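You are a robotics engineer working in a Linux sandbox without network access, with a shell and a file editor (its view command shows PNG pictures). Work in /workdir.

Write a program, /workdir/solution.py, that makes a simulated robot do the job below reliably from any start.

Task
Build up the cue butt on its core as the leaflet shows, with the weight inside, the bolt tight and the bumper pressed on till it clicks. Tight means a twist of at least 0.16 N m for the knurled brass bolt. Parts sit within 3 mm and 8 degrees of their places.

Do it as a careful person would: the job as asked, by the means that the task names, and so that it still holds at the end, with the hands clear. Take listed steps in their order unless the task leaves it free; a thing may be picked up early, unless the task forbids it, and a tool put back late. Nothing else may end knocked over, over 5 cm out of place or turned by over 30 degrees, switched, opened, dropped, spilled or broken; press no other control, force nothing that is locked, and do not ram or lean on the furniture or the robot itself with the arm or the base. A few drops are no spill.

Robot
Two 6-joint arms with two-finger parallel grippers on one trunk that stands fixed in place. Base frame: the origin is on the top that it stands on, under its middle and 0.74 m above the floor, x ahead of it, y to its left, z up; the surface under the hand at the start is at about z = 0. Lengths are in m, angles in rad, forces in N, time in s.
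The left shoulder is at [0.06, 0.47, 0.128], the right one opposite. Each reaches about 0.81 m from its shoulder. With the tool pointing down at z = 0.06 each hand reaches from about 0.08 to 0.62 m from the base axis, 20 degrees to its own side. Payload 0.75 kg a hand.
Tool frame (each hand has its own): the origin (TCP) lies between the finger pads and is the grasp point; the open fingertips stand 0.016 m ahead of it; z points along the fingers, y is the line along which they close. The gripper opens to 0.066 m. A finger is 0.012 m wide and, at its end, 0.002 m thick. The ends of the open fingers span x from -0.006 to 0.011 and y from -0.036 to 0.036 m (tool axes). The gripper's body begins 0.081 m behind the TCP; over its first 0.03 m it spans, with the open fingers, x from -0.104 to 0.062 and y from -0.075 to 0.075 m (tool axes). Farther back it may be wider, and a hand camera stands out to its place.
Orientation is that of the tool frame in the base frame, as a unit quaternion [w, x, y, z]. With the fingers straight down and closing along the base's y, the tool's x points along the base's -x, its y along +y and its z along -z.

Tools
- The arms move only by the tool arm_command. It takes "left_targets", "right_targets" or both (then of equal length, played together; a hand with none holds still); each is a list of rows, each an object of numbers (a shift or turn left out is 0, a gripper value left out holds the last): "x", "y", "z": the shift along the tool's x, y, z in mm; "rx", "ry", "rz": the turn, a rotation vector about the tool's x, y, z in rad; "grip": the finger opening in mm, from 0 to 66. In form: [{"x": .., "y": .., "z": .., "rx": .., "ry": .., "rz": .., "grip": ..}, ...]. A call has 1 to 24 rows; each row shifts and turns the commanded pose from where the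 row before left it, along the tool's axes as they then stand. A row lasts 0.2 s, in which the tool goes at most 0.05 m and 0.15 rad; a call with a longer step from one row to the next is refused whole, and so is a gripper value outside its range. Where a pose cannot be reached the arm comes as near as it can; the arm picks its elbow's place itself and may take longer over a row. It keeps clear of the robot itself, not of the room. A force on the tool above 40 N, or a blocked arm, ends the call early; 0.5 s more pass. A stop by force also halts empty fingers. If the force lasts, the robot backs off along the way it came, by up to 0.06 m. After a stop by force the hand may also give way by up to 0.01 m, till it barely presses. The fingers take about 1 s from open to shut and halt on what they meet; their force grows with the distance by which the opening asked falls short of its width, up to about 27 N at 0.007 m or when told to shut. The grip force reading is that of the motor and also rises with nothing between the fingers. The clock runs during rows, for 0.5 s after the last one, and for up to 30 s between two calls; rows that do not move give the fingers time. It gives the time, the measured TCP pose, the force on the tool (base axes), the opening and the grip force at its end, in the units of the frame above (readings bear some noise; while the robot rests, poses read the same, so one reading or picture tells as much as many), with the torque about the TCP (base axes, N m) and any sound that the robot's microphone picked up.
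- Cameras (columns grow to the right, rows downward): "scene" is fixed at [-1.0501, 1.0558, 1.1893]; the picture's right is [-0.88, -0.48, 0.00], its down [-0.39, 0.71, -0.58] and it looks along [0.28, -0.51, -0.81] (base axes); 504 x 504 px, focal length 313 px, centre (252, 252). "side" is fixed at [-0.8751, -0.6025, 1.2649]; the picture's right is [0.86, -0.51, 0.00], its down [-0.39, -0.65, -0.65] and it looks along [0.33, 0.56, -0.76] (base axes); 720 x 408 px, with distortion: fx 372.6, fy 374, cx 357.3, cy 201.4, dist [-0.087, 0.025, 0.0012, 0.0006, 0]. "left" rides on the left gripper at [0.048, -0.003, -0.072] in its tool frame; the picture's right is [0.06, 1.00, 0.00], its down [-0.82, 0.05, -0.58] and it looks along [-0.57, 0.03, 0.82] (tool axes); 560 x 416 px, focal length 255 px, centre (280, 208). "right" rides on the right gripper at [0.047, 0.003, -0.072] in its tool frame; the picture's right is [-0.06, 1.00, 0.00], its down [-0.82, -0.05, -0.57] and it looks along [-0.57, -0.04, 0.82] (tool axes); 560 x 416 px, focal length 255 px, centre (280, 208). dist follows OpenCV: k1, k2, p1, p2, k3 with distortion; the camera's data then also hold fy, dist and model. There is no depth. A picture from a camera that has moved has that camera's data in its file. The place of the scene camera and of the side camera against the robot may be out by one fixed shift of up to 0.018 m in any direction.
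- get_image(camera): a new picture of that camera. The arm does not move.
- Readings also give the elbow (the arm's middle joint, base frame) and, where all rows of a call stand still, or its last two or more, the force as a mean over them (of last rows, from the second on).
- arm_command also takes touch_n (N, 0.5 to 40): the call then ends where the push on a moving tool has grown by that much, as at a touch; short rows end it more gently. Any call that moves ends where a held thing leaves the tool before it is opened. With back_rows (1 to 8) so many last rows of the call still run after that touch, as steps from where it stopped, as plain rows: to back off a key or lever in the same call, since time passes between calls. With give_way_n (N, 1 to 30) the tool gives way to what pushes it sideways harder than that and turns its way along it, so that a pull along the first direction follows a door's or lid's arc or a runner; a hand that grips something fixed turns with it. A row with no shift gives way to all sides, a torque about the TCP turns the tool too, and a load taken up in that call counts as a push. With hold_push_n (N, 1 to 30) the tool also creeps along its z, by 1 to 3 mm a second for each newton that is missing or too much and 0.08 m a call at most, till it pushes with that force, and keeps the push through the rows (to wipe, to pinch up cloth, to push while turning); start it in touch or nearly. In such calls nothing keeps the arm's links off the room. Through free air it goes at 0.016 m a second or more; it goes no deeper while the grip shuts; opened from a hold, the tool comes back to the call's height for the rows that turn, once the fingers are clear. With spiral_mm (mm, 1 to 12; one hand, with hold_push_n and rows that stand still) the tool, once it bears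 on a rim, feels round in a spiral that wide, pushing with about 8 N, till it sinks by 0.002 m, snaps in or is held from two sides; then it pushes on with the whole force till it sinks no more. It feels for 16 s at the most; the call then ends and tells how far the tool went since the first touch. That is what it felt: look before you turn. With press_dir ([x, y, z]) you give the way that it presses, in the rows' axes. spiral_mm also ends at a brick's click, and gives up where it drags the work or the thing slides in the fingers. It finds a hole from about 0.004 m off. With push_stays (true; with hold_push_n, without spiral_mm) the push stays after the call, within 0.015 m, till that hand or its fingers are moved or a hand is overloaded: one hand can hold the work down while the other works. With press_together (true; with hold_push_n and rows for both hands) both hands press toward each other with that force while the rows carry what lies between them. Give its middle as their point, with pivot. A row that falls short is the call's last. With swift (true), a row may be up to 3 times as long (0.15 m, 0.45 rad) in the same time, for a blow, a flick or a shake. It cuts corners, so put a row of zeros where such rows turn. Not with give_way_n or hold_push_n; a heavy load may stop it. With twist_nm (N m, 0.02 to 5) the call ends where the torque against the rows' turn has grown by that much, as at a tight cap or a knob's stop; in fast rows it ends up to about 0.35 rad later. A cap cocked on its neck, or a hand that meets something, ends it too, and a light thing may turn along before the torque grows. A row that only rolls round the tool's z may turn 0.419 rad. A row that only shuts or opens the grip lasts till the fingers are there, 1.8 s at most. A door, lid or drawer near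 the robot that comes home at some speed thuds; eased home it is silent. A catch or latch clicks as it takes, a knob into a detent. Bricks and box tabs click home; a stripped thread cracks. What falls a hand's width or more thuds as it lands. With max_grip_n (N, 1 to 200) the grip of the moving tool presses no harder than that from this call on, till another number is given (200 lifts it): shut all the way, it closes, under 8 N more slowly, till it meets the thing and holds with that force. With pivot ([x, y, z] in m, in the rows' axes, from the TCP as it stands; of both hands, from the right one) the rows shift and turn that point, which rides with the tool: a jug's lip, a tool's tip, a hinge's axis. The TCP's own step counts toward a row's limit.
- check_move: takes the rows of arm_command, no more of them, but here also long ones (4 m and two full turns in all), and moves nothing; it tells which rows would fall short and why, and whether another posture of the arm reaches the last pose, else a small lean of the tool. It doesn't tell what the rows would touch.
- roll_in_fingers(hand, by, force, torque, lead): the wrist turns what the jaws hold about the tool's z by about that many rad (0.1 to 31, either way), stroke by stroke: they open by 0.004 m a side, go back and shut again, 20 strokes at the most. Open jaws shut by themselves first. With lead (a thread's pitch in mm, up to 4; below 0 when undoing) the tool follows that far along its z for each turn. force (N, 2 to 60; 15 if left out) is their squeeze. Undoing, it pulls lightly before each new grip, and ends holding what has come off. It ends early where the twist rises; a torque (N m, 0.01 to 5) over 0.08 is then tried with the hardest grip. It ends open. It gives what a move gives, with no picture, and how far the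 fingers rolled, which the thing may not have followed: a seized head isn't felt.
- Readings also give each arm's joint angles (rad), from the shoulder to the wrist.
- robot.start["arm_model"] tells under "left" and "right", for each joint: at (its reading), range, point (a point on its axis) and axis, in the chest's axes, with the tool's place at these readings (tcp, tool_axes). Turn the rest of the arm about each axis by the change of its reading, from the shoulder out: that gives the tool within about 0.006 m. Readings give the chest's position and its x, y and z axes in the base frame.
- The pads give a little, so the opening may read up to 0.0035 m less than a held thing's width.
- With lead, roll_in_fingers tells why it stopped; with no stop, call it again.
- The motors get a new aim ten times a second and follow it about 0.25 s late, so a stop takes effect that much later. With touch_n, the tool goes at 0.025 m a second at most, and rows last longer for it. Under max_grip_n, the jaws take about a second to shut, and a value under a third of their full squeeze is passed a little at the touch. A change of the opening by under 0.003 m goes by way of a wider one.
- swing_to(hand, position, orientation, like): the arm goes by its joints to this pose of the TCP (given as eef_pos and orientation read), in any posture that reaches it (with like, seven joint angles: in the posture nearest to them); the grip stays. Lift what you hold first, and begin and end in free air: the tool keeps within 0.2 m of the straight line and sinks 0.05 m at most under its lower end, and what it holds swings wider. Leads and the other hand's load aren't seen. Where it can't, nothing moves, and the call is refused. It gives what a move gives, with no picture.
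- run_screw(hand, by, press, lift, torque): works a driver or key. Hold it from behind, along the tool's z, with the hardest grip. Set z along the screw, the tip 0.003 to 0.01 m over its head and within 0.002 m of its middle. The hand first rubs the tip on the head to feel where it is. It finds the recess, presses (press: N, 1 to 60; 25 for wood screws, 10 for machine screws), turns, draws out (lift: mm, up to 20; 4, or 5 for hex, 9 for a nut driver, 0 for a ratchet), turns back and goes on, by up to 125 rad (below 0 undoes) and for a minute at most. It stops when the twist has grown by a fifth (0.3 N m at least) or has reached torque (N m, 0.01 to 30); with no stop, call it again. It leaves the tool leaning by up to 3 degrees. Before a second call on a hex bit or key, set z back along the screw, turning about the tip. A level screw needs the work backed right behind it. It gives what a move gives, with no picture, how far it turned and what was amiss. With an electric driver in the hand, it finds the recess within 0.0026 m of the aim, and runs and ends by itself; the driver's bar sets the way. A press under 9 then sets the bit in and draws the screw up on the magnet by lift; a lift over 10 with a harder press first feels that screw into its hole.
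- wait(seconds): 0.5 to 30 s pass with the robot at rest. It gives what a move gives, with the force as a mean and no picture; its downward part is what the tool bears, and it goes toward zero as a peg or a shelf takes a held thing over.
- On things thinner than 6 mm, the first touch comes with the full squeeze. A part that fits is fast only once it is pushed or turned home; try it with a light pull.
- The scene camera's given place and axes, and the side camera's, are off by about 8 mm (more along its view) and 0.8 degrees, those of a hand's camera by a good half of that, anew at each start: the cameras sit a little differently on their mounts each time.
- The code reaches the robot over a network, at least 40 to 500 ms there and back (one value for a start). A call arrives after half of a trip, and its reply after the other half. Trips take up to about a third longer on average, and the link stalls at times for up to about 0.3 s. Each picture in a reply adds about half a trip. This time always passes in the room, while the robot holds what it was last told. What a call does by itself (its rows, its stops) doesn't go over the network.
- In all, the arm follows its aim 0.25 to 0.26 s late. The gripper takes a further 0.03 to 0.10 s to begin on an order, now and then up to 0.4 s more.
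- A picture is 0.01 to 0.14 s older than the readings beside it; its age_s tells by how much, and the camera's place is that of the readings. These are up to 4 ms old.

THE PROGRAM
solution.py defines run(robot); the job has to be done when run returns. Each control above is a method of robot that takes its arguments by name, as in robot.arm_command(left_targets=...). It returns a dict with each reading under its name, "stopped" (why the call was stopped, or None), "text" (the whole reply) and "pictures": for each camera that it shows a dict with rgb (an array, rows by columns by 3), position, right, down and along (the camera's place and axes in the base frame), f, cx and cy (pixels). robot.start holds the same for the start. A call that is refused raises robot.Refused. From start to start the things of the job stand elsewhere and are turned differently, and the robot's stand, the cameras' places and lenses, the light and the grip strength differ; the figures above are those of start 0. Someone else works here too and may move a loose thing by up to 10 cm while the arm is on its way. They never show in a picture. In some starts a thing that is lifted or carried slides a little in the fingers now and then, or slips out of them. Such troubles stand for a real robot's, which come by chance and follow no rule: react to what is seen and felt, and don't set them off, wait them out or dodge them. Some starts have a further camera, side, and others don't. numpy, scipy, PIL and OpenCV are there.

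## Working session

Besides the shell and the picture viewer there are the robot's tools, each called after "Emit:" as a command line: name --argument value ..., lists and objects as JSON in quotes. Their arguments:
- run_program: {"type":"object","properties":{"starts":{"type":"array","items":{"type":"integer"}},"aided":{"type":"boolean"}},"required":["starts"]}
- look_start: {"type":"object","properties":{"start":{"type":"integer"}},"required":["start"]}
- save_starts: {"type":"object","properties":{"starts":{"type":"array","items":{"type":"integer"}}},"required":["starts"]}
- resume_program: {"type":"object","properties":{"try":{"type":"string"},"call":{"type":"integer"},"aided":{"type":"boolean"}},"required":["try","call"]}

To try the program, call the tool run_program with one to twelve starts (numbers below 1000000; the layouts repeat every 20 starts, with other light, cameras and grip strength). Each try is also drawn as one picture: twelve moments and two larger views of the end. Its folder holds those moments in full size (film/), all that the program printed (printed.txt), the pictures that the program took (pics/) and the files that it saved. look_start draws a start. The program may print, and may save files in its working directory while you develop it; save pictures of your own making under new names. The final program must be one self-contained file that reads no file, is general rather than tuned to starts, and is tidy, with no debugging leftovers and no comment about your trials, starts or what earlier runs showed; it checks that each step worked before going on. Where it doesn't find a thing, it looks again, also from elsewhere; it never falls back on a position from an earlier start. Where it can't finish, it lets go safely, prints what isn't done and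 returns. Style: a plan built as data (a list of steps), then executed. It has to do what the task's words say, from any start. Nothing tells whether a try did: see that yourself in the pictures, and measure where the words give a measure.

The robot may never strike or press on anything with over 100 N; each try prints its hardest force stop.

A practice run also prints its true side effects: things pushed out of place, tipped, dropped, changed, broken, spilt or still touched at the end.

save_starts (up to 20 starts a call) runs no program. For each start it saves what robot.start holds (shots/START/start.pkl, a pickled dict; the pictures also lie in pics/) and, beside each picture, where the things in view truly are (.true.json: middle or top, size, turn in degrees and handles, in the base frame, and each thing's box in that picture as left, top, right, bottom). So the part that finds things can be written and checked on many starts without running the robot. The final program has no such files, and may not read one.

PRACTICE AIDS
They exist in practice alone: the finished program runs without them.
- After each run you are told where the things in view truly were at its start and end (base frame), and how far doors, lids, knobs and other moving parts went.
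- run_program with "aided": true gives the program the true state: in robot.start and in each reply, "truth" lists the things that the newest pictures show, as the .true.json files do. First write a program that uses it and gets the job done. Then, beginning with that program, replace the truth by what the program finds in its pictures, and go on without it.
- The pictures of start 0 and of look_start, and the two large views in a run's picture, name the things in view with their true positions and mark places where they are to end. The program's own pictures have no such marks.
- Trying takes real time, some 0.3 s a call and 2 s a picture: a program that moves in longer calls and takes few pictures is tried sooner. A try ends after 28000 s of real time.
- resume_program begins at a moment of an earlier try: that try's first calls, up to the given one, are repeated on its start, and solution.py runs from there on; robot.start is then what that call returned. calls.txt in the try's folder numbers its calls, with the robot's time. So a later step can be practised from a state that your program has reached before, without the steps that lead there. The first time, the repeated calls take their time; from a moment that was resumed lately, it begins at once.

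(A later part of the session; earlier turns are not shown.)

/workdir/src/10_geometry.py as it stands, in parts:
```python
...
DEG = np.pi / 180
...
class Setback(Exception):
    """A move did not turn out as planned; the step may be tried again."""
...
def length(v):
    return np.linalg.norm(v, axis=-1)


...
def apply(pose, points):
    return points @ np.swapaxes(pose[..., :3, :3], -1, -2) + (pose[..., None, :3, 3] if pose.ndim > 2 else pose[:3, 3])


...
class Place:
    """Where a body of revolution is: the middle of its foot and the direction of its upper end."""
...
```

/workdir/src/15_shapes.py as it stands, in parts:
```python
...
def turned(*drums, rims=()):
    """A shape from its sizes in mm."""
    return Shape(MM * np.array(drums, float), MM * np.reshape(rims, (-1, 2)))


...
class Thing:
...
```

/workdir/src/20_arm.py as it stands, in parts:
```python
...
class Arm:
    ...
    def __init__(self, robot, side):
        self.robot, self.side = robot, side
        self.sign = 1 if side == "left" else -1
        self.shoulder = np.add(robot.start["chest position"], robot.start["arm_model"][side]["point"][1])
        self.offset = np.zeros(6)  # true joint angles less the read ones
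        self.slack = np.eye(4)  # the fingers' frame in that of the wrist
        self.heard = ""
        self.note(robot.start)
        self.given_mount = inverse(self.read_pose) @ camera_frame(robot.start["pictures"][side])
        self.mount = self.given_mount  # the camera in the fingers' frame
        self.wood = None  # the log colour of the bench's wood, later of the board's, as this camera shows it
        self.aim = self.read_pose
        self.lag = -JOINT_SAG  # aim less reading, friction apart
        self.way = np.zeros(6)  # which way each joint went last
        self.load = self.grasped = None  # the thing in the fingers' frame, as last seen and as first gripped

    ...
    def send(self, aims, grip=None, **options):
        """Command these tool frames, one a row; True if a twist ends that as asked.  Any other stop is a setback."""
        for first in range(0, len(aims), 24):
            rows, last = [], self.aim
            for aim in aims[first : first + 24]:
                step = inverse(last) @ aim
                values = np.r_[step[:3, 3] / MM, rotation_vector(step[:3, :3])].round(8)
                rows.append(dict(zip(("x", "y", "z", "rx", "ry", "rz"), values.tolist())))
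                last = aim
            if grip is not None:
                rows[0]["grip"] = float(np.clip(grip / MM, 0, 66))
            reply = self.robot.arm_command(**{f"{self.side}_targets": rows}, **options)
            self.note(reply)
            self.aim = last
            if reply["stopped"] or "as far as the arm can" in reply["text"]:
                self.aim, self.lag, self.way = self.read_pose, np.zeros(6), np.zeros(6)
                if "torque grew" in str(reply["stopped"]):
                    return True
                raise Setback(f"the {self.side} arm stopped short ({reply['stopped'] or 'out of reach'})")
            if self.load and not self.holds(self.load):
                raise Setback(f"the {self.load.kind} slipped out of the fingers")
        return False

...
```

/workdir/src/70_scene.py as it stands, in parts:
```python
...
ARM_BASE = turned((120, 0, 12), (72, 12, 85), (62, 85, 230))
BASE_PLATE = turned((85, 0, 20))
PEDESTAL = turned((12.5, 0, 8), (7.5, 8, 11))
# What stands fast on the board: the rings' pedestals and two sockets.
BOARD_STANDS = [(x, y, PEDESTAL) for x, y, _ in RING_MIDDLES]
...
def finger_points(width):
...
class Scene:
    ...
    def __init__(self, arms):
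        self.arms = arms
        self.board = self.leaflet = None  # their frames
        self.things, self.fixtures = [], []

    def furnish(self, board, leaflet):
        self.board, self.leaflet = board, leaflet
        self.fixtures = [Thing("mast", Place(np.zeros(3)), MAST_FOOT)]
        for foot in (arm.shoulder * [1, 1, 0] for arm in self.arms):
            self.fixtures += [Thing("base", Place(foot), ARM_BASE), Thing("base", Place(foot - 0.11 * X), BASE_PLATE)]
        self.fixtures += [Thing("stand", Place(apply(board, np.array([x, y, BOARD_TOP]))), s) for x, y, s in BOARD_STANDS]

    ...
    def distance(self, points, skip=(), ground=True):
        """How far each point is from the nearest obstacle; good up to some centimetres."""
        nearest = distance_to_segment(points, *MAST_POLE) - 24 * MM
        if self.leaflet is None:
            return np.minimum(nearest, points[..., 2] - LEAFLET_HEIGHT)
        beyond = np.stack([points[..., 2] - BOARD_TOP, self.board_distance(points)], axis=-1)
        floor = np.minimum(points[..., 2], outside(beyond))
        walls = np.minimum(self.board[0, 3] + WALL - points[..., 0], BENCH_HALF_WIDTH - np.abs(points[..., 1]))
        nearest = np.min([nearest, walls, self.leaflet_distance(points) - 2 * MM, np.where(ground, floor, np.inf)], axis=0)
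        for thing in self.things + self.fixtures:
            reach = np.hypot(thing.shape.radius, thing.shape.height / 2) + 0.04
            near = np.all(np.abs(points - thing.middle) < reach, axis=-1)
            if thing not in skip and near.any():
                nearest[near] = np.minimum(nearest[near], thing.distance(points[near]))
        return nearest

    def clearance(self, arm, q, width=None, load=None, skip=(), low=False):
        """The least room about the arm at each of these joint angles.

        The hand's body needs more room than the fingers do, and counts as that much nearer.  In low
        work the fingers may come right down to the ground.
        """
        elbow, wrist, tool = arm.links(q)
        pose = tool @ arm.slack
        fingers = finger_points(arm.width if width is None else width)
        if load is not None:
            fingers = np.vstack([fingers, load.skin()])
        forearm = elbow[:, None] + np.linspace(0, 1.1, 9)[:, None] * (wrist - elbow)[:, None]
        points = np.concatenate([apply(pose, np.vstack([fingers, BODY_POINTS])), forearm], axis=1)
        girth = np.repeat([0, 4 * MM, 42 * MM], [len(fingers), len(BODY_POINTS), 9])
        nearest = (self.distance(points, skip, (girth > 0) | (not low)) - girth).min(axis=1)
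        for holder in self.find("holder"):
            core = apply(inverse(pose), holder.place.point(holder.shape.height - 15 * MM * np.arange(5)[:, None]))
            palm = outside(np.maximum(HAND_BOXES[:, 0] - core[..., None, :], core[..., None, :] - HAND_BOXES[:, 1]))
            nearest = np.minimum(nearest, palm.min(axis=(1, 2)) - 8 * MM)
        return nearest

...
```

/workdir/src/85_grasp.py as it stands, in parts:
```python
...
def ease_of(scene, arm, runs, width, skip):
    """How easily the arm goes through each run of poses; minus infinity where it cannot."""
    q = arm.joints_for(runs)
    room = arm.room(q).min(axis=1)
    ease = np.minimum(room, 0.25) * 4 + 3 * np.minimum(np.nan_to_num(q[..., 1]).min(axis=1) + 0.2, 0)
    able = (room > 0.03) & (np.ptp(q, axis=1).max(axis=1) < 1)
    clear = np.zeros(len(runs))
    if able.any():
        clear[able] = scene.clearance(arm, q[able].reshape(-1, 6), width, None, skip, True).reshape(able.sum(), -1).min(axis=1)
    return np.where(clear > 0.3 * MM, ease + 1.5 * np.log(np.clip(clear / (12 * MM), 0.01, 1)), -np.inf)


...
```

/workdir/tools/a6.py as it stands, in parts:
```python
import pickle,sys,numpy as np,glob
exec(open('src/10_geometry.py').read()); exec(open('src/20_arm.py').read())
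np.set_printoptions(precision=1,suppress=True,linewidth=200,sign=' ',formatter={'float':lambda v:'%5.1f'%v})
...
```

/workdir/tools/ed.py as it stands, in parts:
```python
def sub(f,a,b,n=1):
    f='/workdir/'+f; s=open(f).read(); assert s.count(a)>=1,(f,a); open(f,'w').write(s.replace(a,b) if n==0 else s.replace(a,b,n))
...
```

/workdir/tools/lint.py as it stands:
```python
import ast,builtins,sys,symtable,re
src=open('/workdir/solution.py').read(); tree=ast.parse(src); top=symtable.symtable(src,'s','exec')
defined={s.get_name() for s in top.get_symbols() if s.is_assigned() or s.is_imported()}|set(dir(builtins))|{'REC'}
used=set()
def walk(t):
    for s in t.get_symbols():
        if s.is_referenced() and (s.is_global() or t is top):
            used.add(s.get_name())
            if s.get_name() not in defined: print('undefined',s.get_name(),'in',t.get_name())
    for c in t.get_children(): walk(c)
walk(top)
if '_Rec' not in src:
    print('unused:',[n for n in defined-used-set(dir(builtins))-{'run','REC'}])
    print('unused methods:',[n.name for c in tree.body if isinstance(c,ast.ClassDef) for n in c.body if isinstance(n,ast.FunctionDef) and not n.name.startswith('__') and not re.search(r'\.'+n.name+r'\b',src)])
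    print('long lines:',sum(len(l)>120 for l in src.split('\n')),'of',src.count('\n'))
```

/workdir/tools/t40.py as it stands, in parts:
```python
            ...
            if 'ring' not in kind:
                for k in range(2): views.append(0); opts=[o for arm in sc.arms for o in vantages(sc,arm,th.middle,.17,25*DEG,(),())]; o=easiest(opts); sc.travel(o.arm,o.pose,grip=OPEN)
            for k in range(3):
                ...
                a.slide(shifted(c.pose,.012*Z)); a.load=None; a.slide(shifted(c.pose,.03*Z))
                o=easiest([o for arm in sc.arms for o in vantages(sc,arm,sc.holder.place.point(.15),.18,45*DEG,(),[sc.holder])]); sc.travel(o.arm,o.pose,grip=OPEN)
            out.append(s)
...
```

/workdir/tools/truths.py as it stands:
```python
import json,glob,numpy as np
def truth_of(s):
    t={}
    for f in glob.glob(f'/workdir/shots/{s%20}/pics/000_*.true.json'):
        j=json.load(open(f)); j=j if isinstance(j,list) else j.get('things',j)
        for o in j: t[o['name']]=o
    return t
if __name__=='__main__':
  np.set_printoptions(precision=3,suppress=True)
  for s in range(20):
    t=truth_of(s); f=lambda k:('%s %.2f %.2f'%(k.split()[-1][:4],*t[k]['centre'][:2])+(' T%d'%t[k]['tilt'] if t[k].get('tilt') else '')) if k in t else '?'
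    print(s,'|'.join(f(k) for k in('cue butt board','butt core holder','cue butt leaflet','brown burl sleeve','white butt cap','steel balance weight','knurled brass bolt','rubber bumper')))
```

```bash
cd /workdir; cat src/88_scout.py; cat tools/t64.py
```

```text
# -------------------------------------------------------------------------------- looking about

# Where a hand looks from to survey the bench: x, y to its own side, its yaw and its lean.
SURVEY = [
    (0.36, 0.42, 0, 0),
    (0.33, 0.20, 0, 0),
    (0.20, 0.18, 0, 0),
    (0.08, 0.18, 0, 0),
    (-0.03, 0.20, -90, 0),
    (0.22, 0.10, -90, 0),
    (0.30, 0.28, -90, 0),
    (0.36, 0.42, -90, 0),
    (0.30, 0.20, -150, 0),
    (0.25, 0.15, -40, -28),
    (0.25, 0.25, 30, 14),
]
SIGHT = about(1, -22 * DEG) @ Z  # a line of sight, in the tool's axes, that passes clear of the fingers


def board_vantage(scene, arm, board, earlier):
    """A pose high over the bench that shows many of the board's rings, in a posture unlike the earlier ones."""
    spots = np.mgrid[0:0.41:0.05, -0.1:0.41:0.05, PARKED[2] : 1].reshape(3, -1).T * [1, arm.sign, 1]
    poses = frame(downward(TURNS[::2], DEG * np.array([[0], [-25], [15]])), spots[:, None, None]).reshape(-1, 4, 4)
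    rings = apply(inverse(poses @ arm.mount), apply(board, RING_MIDDLES))
    inner = cv2.erode(earlier[0].clear, np.ones((41, 41)))
    shown = sample(inner, earlier[0].project(rings, np.eye(4))) * np.minimum(0.42 / length(rings), 1) ** 2
    novelty = np.min([length((arm.joints_for(poses) - view.read_joints) * [2, 2, 2, 2, 2, 0.5]) for view in earlier], axis=0)
    rating = 0.6 * shown.sum(axis=1) + 2 * np.minimum(np.nan_to_num(novelty), 1.2)
    return poses[(rating + ease_of(scene, arm, poses[:, None], OPEN, ())).argmax()]


def vantages(scene, arm, point, distance, slant, earlier, skip, stray):
    """Poses for a look at a point, rated by their ease, a clear line of sight, its slant and its novelty."""
    axes = downward(TURNS, DEG * np.array([[0], [-15], [15], [-30], [30], [-45], [45]])).reshape(-1, 3, 3)
    sights = axes @ SIGHT
    poses = frame(axes, point - distance * sights - axes @ arm.mount[:3, 3])
    poses = shifted(poses, sights * np.minimum(poses[:, 2, 3] - 0.095, 0)[:, None] / -sights[:, 2:])
    astray = np.abs(angle_between(sights, -Z) - slant)
    rating = ease_of(scene, arm, poses[:, None], OPEN, ()) - np.where(astray < stray, 2 * astray, np.inf)
    rating -= 0.6 * angle_between(axes[..., 2], -Z) + 0.4 * np.nan_to_num(np.abs(arm.joints_for(poses) - arm.joints).max(axis=1))
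    lines = point - sights[:, None] * np.arange(0.03, distance, 0.015)[:, None]
    rating += 150 * np.minimum(scene.distance(lines, skip, False).min(axis=1), 0.02)
    for view in earlier:
        rating += 4 * np.minimum(angle_between(sights, point - view.eye), 35 * DEG)
    return [Grasp(value, arm, pose, OPEN) for value, pose in zip(rating, poses)]


def sightings(scene, view, pose):
    """Two poses close to this one from which the camera sees the top of the work past the load."""
    arm, holder = view.arm, scene.holder
    top = holder.place.point(holder.shape.height)
    points = np.vstack([top + 14 * MM * heading(TURNS[::2]), top - 15 * MM * Z + 18 * MM * heading(TURNS[::4])])
    shifts = MM * np.mgrid[-48:49:8, -48:49:8, 16:47:15].reshape(3, -1).T
    camera = pose @ arm.mount
    shown = sample(view.clear, view.project(points - shifts[:, None], camera)).mean(axis=1)
    rating = 8 * shown - 25 * length(shifts) + ease_of(scene, arm, shifted(pose, shifts)[:, None], arm.width, ())
    sights = top - camera[:3, 3] - shifts
    pairs = rating + rating[:, None] + 12 * np.minimum(angle_between(sights, sights[:, None]), 16 * DEG)
    if pairs.max() == -np.inf:
        raise Setback("there is no place to look at the core from")
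    return shifted(pose, shifts[list(np.unravel_index(pairs.argmax(), pairs.shape))])


class Scout:
    """Looks about with the hands' cameras and keeps the scene up to date."""

    def __init__(self, scene, parts):
        self.scene = scene
        self.wanted = list(parts)  # those that are not yet fitted
        self.last_seen = {}  # where things were that have since been lost
        self.doubts = []  # where things seemed to be that could not be taken
        self.finds = []  # things that have been looked at closely, each with its merit
        self.looks = 0  # how often each cell of the bench has been searched since a thing was last lost
        self.lost_holder = None
        self.surveys = self.vain_searches = 0

    @property
    def missing(self):
        return sorted({kind for kind in self.wanted if self.wanted.count(kind) > len(self.scene.find(kind))})

    def lose(self, thing):
        self.scene.things = self.scene.others(thing)
        self.last_seen[thing.kind] = thing.middle * [1, 1, 0]
        self.finds, self.looks = [], 0

    def doubt(self, thing):
        self.lose(thing)
        self.doubts.append(thing.middle)

    def lose_holder(self):
        self.lost_holder = self.scene.holder
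        self.lose(self.lost_holder)

    def survey(self):
        """Calibrate the arms and find what is on the bench."""
        scene, views = self.scene, self.look_round()
        spotted = self.spot_board(views)
        scene.furnish(calibrate(scene.arms, views, spotted), find_leaflet(views))
        scene.things = [find_holder(scene, views)]
        for ring in BOARD_RINGS:
            ring = ring.moved(scene.board)
            near = best_views(views, ring.middle, scene.things)
            if near and merit(fit(ring, near, STANDING, scene.things), near, scene.things) > 0.4:
                scene.things.append(ring)
        note("survey", scene.board[:2, 3] / MM, len(views), len(scene.things), truly(scene.holder))  #dbg
        self.take_stock(views, [], 14)
        self.accept(0.35)
        for kind in self.missing:
            with suppress(Setback):
                self.search(kind)

    def look_round(self):
        """Views of the whole bench from high up; each further survey looks from other places."""
        scene, views = self.scene, []
        aside = 0.02 * min(self.surveys, 1) * heading(2.4 * self.surveys)
        self.surveys += 1
        for arm in scene.arms:
            arm.anchor()
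        for arm in scene.arms:
            for x, y, yaw, lean in SURVEY:
                pose = frame(downward(yaw * DEG * arm.sign, lean * DEG), aside + [x, y * arm.sign, PARKED[2]])
                if arm.room(arm.joints_for(pose)) > -0.1:
                    scene.travel(arm, pose, grip=OPEN)
                    views.append(arm.look())
            if not any(calibrate_mount(view) for view in views if view.arm is arm):
                raise Setback(f"the {arm.side} fingers were not made out")
        for view in views:
            view.refresh()
        calibrate_colours(scene.arms, views, level_frame(0.18, 0, 0), (0.2, 0.42))
        return views

    def spot_board(self, views):
        """The rings of the board in these views, adding more views till each hand has seen enough of them."""
        rough = max(map(spot_rings, views), key=lambda spotting: len(spotting.numbers)).board
        spotted = [spotting for view in views if len((spotting := spot_rings(view, rough)).numbers) >= 4]
        for arm in reversed(self.scene.arms):
            for _ in range(6):
                if sum(spotting.view.arm is arm for spotting in spotted) >= 6:
                    break
                pose = board_vantage(self.scene, arm, level_frame(*rough), [view for view in views if view.arm is arm])
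                self.scene.travel(arm, pose)
                views.append(arm.look())
                if len((spotting := spot_rings(views[-1], rough)).numbers) >= 4:
                    spotted.append(spotting)
                note("board view", arm.side, len(spotting.numbers))  #dbg
        return spotted

    def look_at(self, point, distance=0.17, slant=25 * DEG, earlier=(), skip=(), stray=np.pi):
        """A view of a point, unlike the earlier ones, whose slant strays by this much at most."""
        scene, free = self.scene, [arm for arm in self.scene.arms if not arm.load]
        options = [o for arm in free for o in vantages(scene, arm, point, distance, slant, earlier, skip, stray)]
        for option in sorted((o for o in options if o.ease > -np.inf), key=lambda o: -o.ease)[:12:3]:
            try:
                scene.travel(option.arm, option.pose, grip=OPEN)
                return option.arm.look()
            except Setback:
                note("LOOK FAILED", option.arm.side, option.pose[:3, 3] / MM)  #dbg
                option.arm.anchor()
        raise Setback("a place could not be looked at")

    def examine(self, guess):
        """Take two close looks at something; if it proves to be a missing part, add it to the scene and say so."""
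        scene, views = self.scene, []
        with suppress(Setback):
            for _ in range(2):
                tag("examine", guess.kind)  #dbg
                views.append(self.look_at(guess.middle, earlier=views))
        if not views:
            return False
        rivals = [kind for kind in self.wanted if "ring" not in kind]
        thing, worth = identify(scene, guess.middle, sorted({*self.missing, *rivals}), views, 0.012)
        if thing.kind == "bumper":
            thing = fit(right_way_round(thing, views), views, STANDING if is_level(thing) else TUMBLED, scene.things)
        note("examined", guess.kind, guess.middle / MM, thing.kind, worth, thing.place.tilt / DEG, truly(thing))  #dbg
        local = apply(inverse(scene.board), thing.middle)[:2]
        on_label = np.all((local > BOARD_LABEL[0, :2]) & (local < BOARD_LABEL[-1, :2]))  # whose print misleads
        self.finds.append((worth - 0.15 * on_label, thing))
        return self.accept(0.4)

    def accept(self, least):
        """Take the likeliest finds for the missing parts, if they have this merit; True if there are any."""
        count = len(self.scene.things)
        for worth, thing in sorted(self.finds, key=lambda find: -find[0]):
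            if worth > least and thing.kind in self.missing and self.is_unknown(thing.middle):
                note("accepted", thing.kind, worth, truly(thing))  #dbg
                self.scene.things.append(thing)
        return len(self.scene.things) > count

    def is_unknown(self, point):
        """Whether nothing known stands at a point, and it has not led astray twice."""
        probe = np.r_[point[:2], max(point[2] + 4 * MM, self.scene.ground(point) + 8 * MM)]
        doubts = sum(length((point - doubt)[:2]) < 0.015 for doubt in self.doubts)
        return self.scene.distance(probe[None], ground=False)[0] > 4 * MM and doubts < 2

    def take_stock(self, views, examined, patience):
        """Look into what the views show that might be a missing part, the plainest first."""
        scene, spots, tried, bar = self.scene, odd_spots(self.scene, views), [], 0.25
        while spots and self.missing and patience:
            spot = spots.pop(0)
            near = best_views(views, spot, scene.things, 4)
            if not near or not self.is_unknown(spot) or any(length((spot - other)[:2]) < 8 * MM for other in tried):
                continue
            tried.append(spot)
            guess, worth = identify(scene, spot, self.missing, near)
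            note("spot", spot / MM, guess.kind, worth)  #dbg
            if worth > bar and self.is_unknown(guess.middle) and all(length(guess.middle - p) > 0.012 for p in examined):
                examined.append(guess.middle)
                if self.examine(guess):
                    spots = odd_spots(scene, views)
                    continue
                bar += 0.04
            patience -= 1

    def search(self, kind):
        """Look over the bench, outward from where a part was last seen; the longer it takes, the less merit will do."""
        scene, views, examined = self.scene, [], []
        start = self.last_seen.get(kind, scene.board[:3, 3])
        covered = scene.distance(BENCH + 0.01 * Z, ground=False) < 0.005
        for least in (0.35, 0.31, 0.28, 0.26, 0.25, 0.25):
            if kind not in self.missing or self.vain_searches > 3:
                break
            for _ in range(3):
                done = covered | (self.looks >= 2)
                point = BENCH[np.unravel_index((length(BENCH - start) + done).argmin(), done.shape)]
                self.looks += 1.0 * (length(BENCH - point) < 0.04)
                with suppress(Setback):
                    tag("search", kind)  #dbg
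                    view = self.look_at(point + 0.01 * Z, 0.3, earlier=views[-1:])
                    shown = np.float32(bare_ground(scene, view, scene.things) > 0)
                    self.looks += sample(shown, view.project(BENCH + 0.01 * Z)) * (length(BENCH - view.eye) < 0.42)
                    views.append(view)
            if views:
                self.take_stock(views[-6:], examined, 8)
            self.accept(least)
        if kind in self.missing:
            self.doubts.clear()
            self.vain_searches += 1
            if self.vain_searches % 2 == 0:
                self.looks = 0
            raise Setback(f"the {kind} was not found")

    def search_for_holder(self):
        """Look from high up for a holder that is no longer where it was."""
        views = []
        for _ in range(4):
            views.append(self.look_at(self.lost_holder.place.foot, 0.42, earlier=views))
        self.scene.things.append(find_holder(self.scene, views, self.lost_holder.shape))
        self.lost_holder = None
from lib import *
bad,ok=pickle.load(open('/tmp/selfc.pkl','rb'))
class R: start=pickle.load(open('/workdir/shots/0/start.pkl','rb'))
a=Arm(R,'left')
def pts(L):
    q=np.array([x for s,x in L]); T=a.links(q[:,:6])[2]; T[:,:3,3]-=a.shoulder*[1,1,0]
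    k=(length(T[:,:2,3])<.27)&(T[:,2,3]<.17); T,w=T[k],q[k,6]
    return T,w
Tb,wb=pts(bad); To,wo=pts(ok); print(len(Tb),len(To))
for name,f in (('actual',lambda w:w),('open',lambda w:.066),('shut',lambda w:0.0)):
    Pb=np.array([apply(t,finger_points(f(w))) for t,w in zip(Tb,wb)]); Po=np.array([apply(t,finger_points(f(w))) for t,w in zip(To,wo)])
    fb,fo=Tb[:,0,3]>-.06,To[:,0,3]>-.06
    for H in (.07,.08,.09,.1,.11):
        r=lambda P:np.where(P[...,2]<H,length(P[...,:2]),.3).min(axis=1)
        print(name,H,'bad',np.sort(r(Pb[fb])/MM).round()[::-1][:14],'ok',np.sort(r(Po[fo])/MM).round()[:10])
Pb=np.array([apply(t,finger_points(w)) for t,w in zip(Tb,wb)]); print(np.c_[Tb[~fb,:3,3],Pb[~fb,:,2].min(axis=1),np.abs(Pb[~fb,:24,1]).min(axis=1)][::3]/MM//1)
```

```bash
cd /workdir/tools; cat ed.py mk.sh lib.py | head -60; python - <<'E'
from ed import *
sub('70_scene.py','''BASE_PLATE = turned((85, 0, 20))
''','''BASE_PLATE = turned((85, 0, 20))
BASE_GUARDS = [(0, turned((116, 0, 97))), (-0.11, turned((110, 0, 97)))]  # where the robot lets no finger go
''')
E
sed -n 1,12p ../src/70_scene.py
```

```text
def sub(f,a,b,n=1):
    f='/workdir/'+f; s=open(f).read(); assert s.count(a)>=1,(f,a); open(f,'w').write(s.replace(a,b) if n==0 else s.replace(a,b,n))
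def between(f,a,b,new):
    """replace from the start of a up to (not including) b"""
    f='/workdir/'+f; s=open(f).read(); i=s.index(a); j=s.index(b,i+1) if b else len(s); open(f,'w').write(s[:i]+new+s[j:])
#!/bin/bash
# mk.sh [RUN/sK] : development build;  mk.sh final : the clean program
cd /workdir
if [ "$1" = final ]; then cat src/*.py | grep -v '#dbg$' > solution.py
else cat src/*.py dev/truth.py dev/util.py > solution.py; [ -n "$1" ] && echo "RESUME='$1'" >> solution.py; cat dev/rec.py >> solution.py; fi
python tools/lint.py; python -m py_compile solution.py
import pickle,sys,glob,time,os
import numpy as np
if os.path.exists('/workdir/v/a.png'): os.remove('/workdir/v/a.png')
for f in sorted(glob.glob('/workdir/src/*.py')): exec(compile(open(f).read(),f,'exec'))
note=tag=lambda *a:0; truly=rel_truth=lambda *a:''
np.set_printoptions(precision=2,suppress=True,linewidth=200)
def load(d):
    log=pickle.load(open(d+'/log.pkl','rb'))
    files={c:iter(sorted(glob.glob(f'{d}/pics/*_{c}.png'),key=lambda f:int(os.path.basename(f).split('_')[0]))) for c in('left','right')}
    def rgb(n,c): return cv2.imread(next(files[c]))[...,::-1].copy()
    class R: start=log[0]['res']
    arms={s:Arm(R,s) for s in('left','right')}; views=[]; truth={}
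    for e in log:
        r=e['res']
        if 'left_width' in r:
            for a in arms.values(): a.note(r)
        for o in r.get('truth',[]):
            if not any(length(np.subtract(o['centre'],p['centre']))<.004 for p in truth.setdefault(o['name'],[])): truth[o['name']].append(o)
        for c,p in (r.get('pictures') or {}).items():
            if c in arms:
                v=View(arms[c],{**p,'rgb':rgb(e.get('n',0),c)}); v.tag=e.get('tag'); v.n=e.get('n',0); v.truth=r.get('truth'); views.append(v)
    return log,list(arms.values()),views,truth
def tile(ims,n,f='v/a.png'):
    h=max(i.shape[0] for i in ims); w=max(i.shape[1] for i in ims)
    ims=[np.pad(i,((0,h-i.shape[0]),(0,w-i.shape[1]),(0,0))) for i in ims]
    ims=ims+[0*ims[0]]*(-len(ims)%n); cv2.imwrite('/workdir/'+f,np.clip(np.vstack([np.hstack(ims[i:i+n]) for i in range(0,len(ims),n)])[...,::-1],0,255).astype(np.uint8))
def dots(im,px,c=(0,255,0),k=1,o=0):
    for p in np.reshape(px,(-1,2)):
        p=np.round((p-o+.5)*k-.5).astype(int)
        if 0<=p[0]<im.shape[1] and 0<=p[1]<im.shape[0]: im[p[1],p[0]]=c
    return im
def load_old(d):
    log=pickle.load(open(d+'/log.pkl','rb'))
    class R: start={**pickle.load(open('/workdir/shots/2/start.pkl','rb')),**log[0]['res']}
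    arms={s:Arm(R,s) for s in('left','right')}; views=[]
    for c in arms: v=View(arms[c],R.start['pictures'][c]); v.tag=None; views.append(v)
    for e in log:
        if e['kind']=='pic':
            a=arms[e['cam']]; a.note(e['last']); v=View(a,e['res']['pictures'][e['cam']]); v.tag=e['tag']; views.append(v)
    return list(arms.values()),views,R.start['truth']
exec(open('/workdir/dev/truth.py').read())
def unwrap(v,place,rs,z,n=90):
    d=unit((v.eye-place.foot)-dot(v.eye-place.foot,place.axis)*place.axis); e=np.cross(place.axis,d)
    a=np.arange(n)*2*np.pi/n; P=place.point(z)+rs[:,None,None]*(np.cos(a)[:,None]*d+np.sin(a)[:,None]*e)
    return sample(v.rgb,v.project(P))
def show(thing,v,size=110,k=3,blockers=(),mark=True):
    c=v.project(thing.middle); o=np.round(c-size/2).astype(int); im=cv2.getRectSubPix(v.rgb,(size,size),tuple(map(float,o+(size-1)/2))); im=cv2.resize(im,None,fx=k,fy=k,interpolation=cv2.INTER_CUBIC)
    im=255*(np.clip(im,0,255)/255)**.75
    if mark:


# ---------------------------------------------------------------------------- room and clearance

LEAFLET_HALF_DEPTH, LEAFLET_HALF_WIDTH, LEAFLET_HEIGHT = 0.0965, 0.21, 0.265
LEAFLET_FACE = unit(np.array([LEAFLET_HEIGHT, LEAFLET_HALF_DEPTH]))
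MAST_POLE = np.array([[0.0, 0.0, 0.09], [-0.17, 0.0, 0.59]])
MAST_FOOT = turned((51, 0, 58), (42, 58, 120))
ARM_BASE = turned((120, 0, 12), (72, 12, 85), (62, 85, 230))
BASE_PLATE = turned((85, 0, 20))
PEDESTAL = turned((12.5, 0, 8), (7.5, 8, 11))
# What stands fast on the board: the rings' pedestals and two sockets.Traceback (most recent call last):
  File "<stdin>", line 2, in <module>
  File "/workdir/tools/ed.py", line 2, in sub
    f='/workdir/'+f; s=open(f).read(); assert s.count(a)>=1,(f,a); open(f,'w').write(s.replace(a,b) if n==0 else s.replace(a,b,n))
                       ~~~~^^^
FileNotFoundError: [Errno 2] No such file or directory: '/workdir/70_scene.py'
```

```bash
cd /workdir/tools; python - <<'E'
from ed import *
sub('src/70_scene.py','''BASE_PLATE = turned((85, 0, 20))
''','''BASE_PLATE = turned((85, 0, 20))
BASE_GUARD = turned((116, 0, 97))  # the robot lets no finger into this, about an arm's base and behind it
''')
sub('src/70_scene.py','''        self.things, self.fixtures = [], []
''','''        self.things, self.fixtures = [], []
        self.feet = [arm.shoulder * [1, 1, 0] - back * X for arm in arms for back in (0, 0.11)]
''')
sub('src/70_scene.py','''        for foot in (arm.shoulder * [1, 1, 0] for arm in self.arms):
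            self.fixtures += [Thing("base", Place(foot), ARM_BASE), Thing("base", Place(foot - 0.11 * X), BASE_PLATE)]
''','''        self.fixtures += [Thing("base", Place(foot), shape) for foot, shape in zip(self.feet, 2 * [ARM_BASE, BASE_PLATE])]
''')
sub('src/70_scene.py','''        fingers = finger_points(arm.width if width is None else width)
        if load is not None:
''','''        fingers = finger_points(arm.width if width is None else width)
        guarded = [Thing("guard", Place(foot), BASE_GUARD).distance(apply(pose, fingers)).min(axis=1) for foot in self.feet]
        if load is not None:
''')
sub('src/70_scene.py','''        return nearest

    def route''','''        return np.min([nearest, *guarded], axis=0)

    def route''')
sub('src/20_arm.py','''        self.load = self.grasped = None  #''','''        self.stops = np.zeros((0, 6))  # the postures in which it has been stopped short
        self.load = self.grasped = None  #''')
sub('src/20_arm.py','''                    return True
                raise Setback(f"the {self.side} arm stopped short''','''                    return True
                self.stops = np.vstack([self.stops, self.joints])
                raise Setback(f"the {self.side} arm stopped short''')
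sub('src/85_grasp.py','''    able = (room > 0.03)''','''    ease -= 2 * (length(q[..., None, :] - arm.stops).min(axis=1) < 0.3).sum(axis=-1)
    able = (room > 0.03)''')
sub('tools/t40.py','25*DEG,(),())','25*DEG,(),(),np.pi)')
sub('tools/t40.py','(),[sc.holder])]','(),[sc.holder],np.pi)]')
E
nproc; (for n in 6 7 3 1 4 8 17 18 19 0 2 5 9 10 11 12 13 14 15 16; do echo $n; done) | OMP_NUM_THREADS=1 timeout 570 xargs -P 4 -n 5 python t40.py 2>&1 | cut -c1-260
```

```text
2
8 rows 384 822 t230 bla1.7 che1.7 bla1.7 sle0.9 bla1.5 che1.3 bla1.4 red1.7 cap1.8 wei2.0 bol1.6 bum1.5
2 rows 384 860 t248 bla1.7 che1.7 bla1.7 sle2.0 bla1.5 che1.3 bla1.4 red1.7 cap1.8 wei2.0 bol1.6 bum2.0
Traceback (most recent call last):
  File "/workdir/tools/t40.py", line 25, in <module>
    p=board_vantage(sc,arm,ts.board,[v for v in views if v.arm is arm]); sc.travel(arm,p); views.append(View(arm,R.start['pictures'][arm.side]))
  File "/workdir/src/88_scout.py", line 26, in board_vantage
    rings = apply(inverse(poses @ arm.mount), apply(board, RING_MIDDLES))
                                              ~~~~~^^^^^^^^^^^^^^^^^^^^^
  File "/workdir/src/10_geometry.py", line 101, in apply
    return points @ np.swapaxes(pose[..., :3, :3], -1, -2) + (pose[..., None, :3, 3] if pose.ndim > 2 else pose[:3, 3])
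                                ~~~~^^^^^^^^^^^^^
TypeError: 'NoneType' object is not subscriptable
12 rows 390 1017 t259 bla1.7 che1.7 bla1.7 sle2.0 bla1.7 che1.5 bla1.5 red1.7 cap1.8 wei2.0 bol1.6 bum1.8
6 rows 442 848 t270 bla1.7 che1.7 bla1.7 sle-0.4 bla1.7 che1.5 bla1.7 red1.6 cap1.6 wei2.0 bol1.8 bum1.6
17 rows 404 950 t187 bla1.7 che1.7 bla1.7 sle1.9 bla1.7 che1.7 bla1.7 red1.7 cap2.0 wei2.0 bol1.8 bum2.0
13 rows 392 947 t177 bla1.7 che1.7 bla1.7 sle2.0 bla1.5 che1.3 bla1.4 red1.7 cap2.0 wei-0.3 bol1.8 bum1.6
7 rows 412 854 t178 bla1.7 che1.7 bla1.7 sle1.4 bla1.7 che1.5 bla1.7 red1.5 cap1.6 wei0.9 bol1.8 bum1.6
Traceback (most recent call last):
  File "/workdir/tools/t40.py", line 25, in <module>
    p=board_vantage(sc,arm,ts.board,[v for v in views if v.arm is arm]); sc.travel(arm,p); views.append(View(arm,R.start['pictures'][arm.side]))
  File "/workdir/src/88_scout.py", line 26, in board_vantage
    rings = apply(inverse(poses @ arm.mount), apply(board, RING_MIDDLES))
                                              ~~~~~^^^^^^^^^^^^^^^^^^^^^
  File "/workdir/src/10_geometry.py", line 101, in apply
    return points @ np.swapaxes(pose[..., :3, :3], -1, -2) + (pose[..., None, :3, 3] if pose.ndim > 2 else pose[:3, 3])
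                                ~~~~^^^^^^^^^^^^^
TypeError: 'NoneType' object is not subscriptable
14 rows 393 884 t100 bla1.7 che1.7 bla1.7 sle2.0 bla1.5 che1.3 bla1.4 red1.7 cap1.6 wei-0.7 bol1.6 bum1.6
18 rows 392 886 t121 bla1.7 che1.7 bla1.7 sle2.0 bla1.5 che1.3 bla1.4 red1.7 cap2.0 wei2.0 bol-0.8 bum1.6
```

```bash
cd /workdir; pkill -f t40.py; tools/mk.sh
```

```text
(no output)
```

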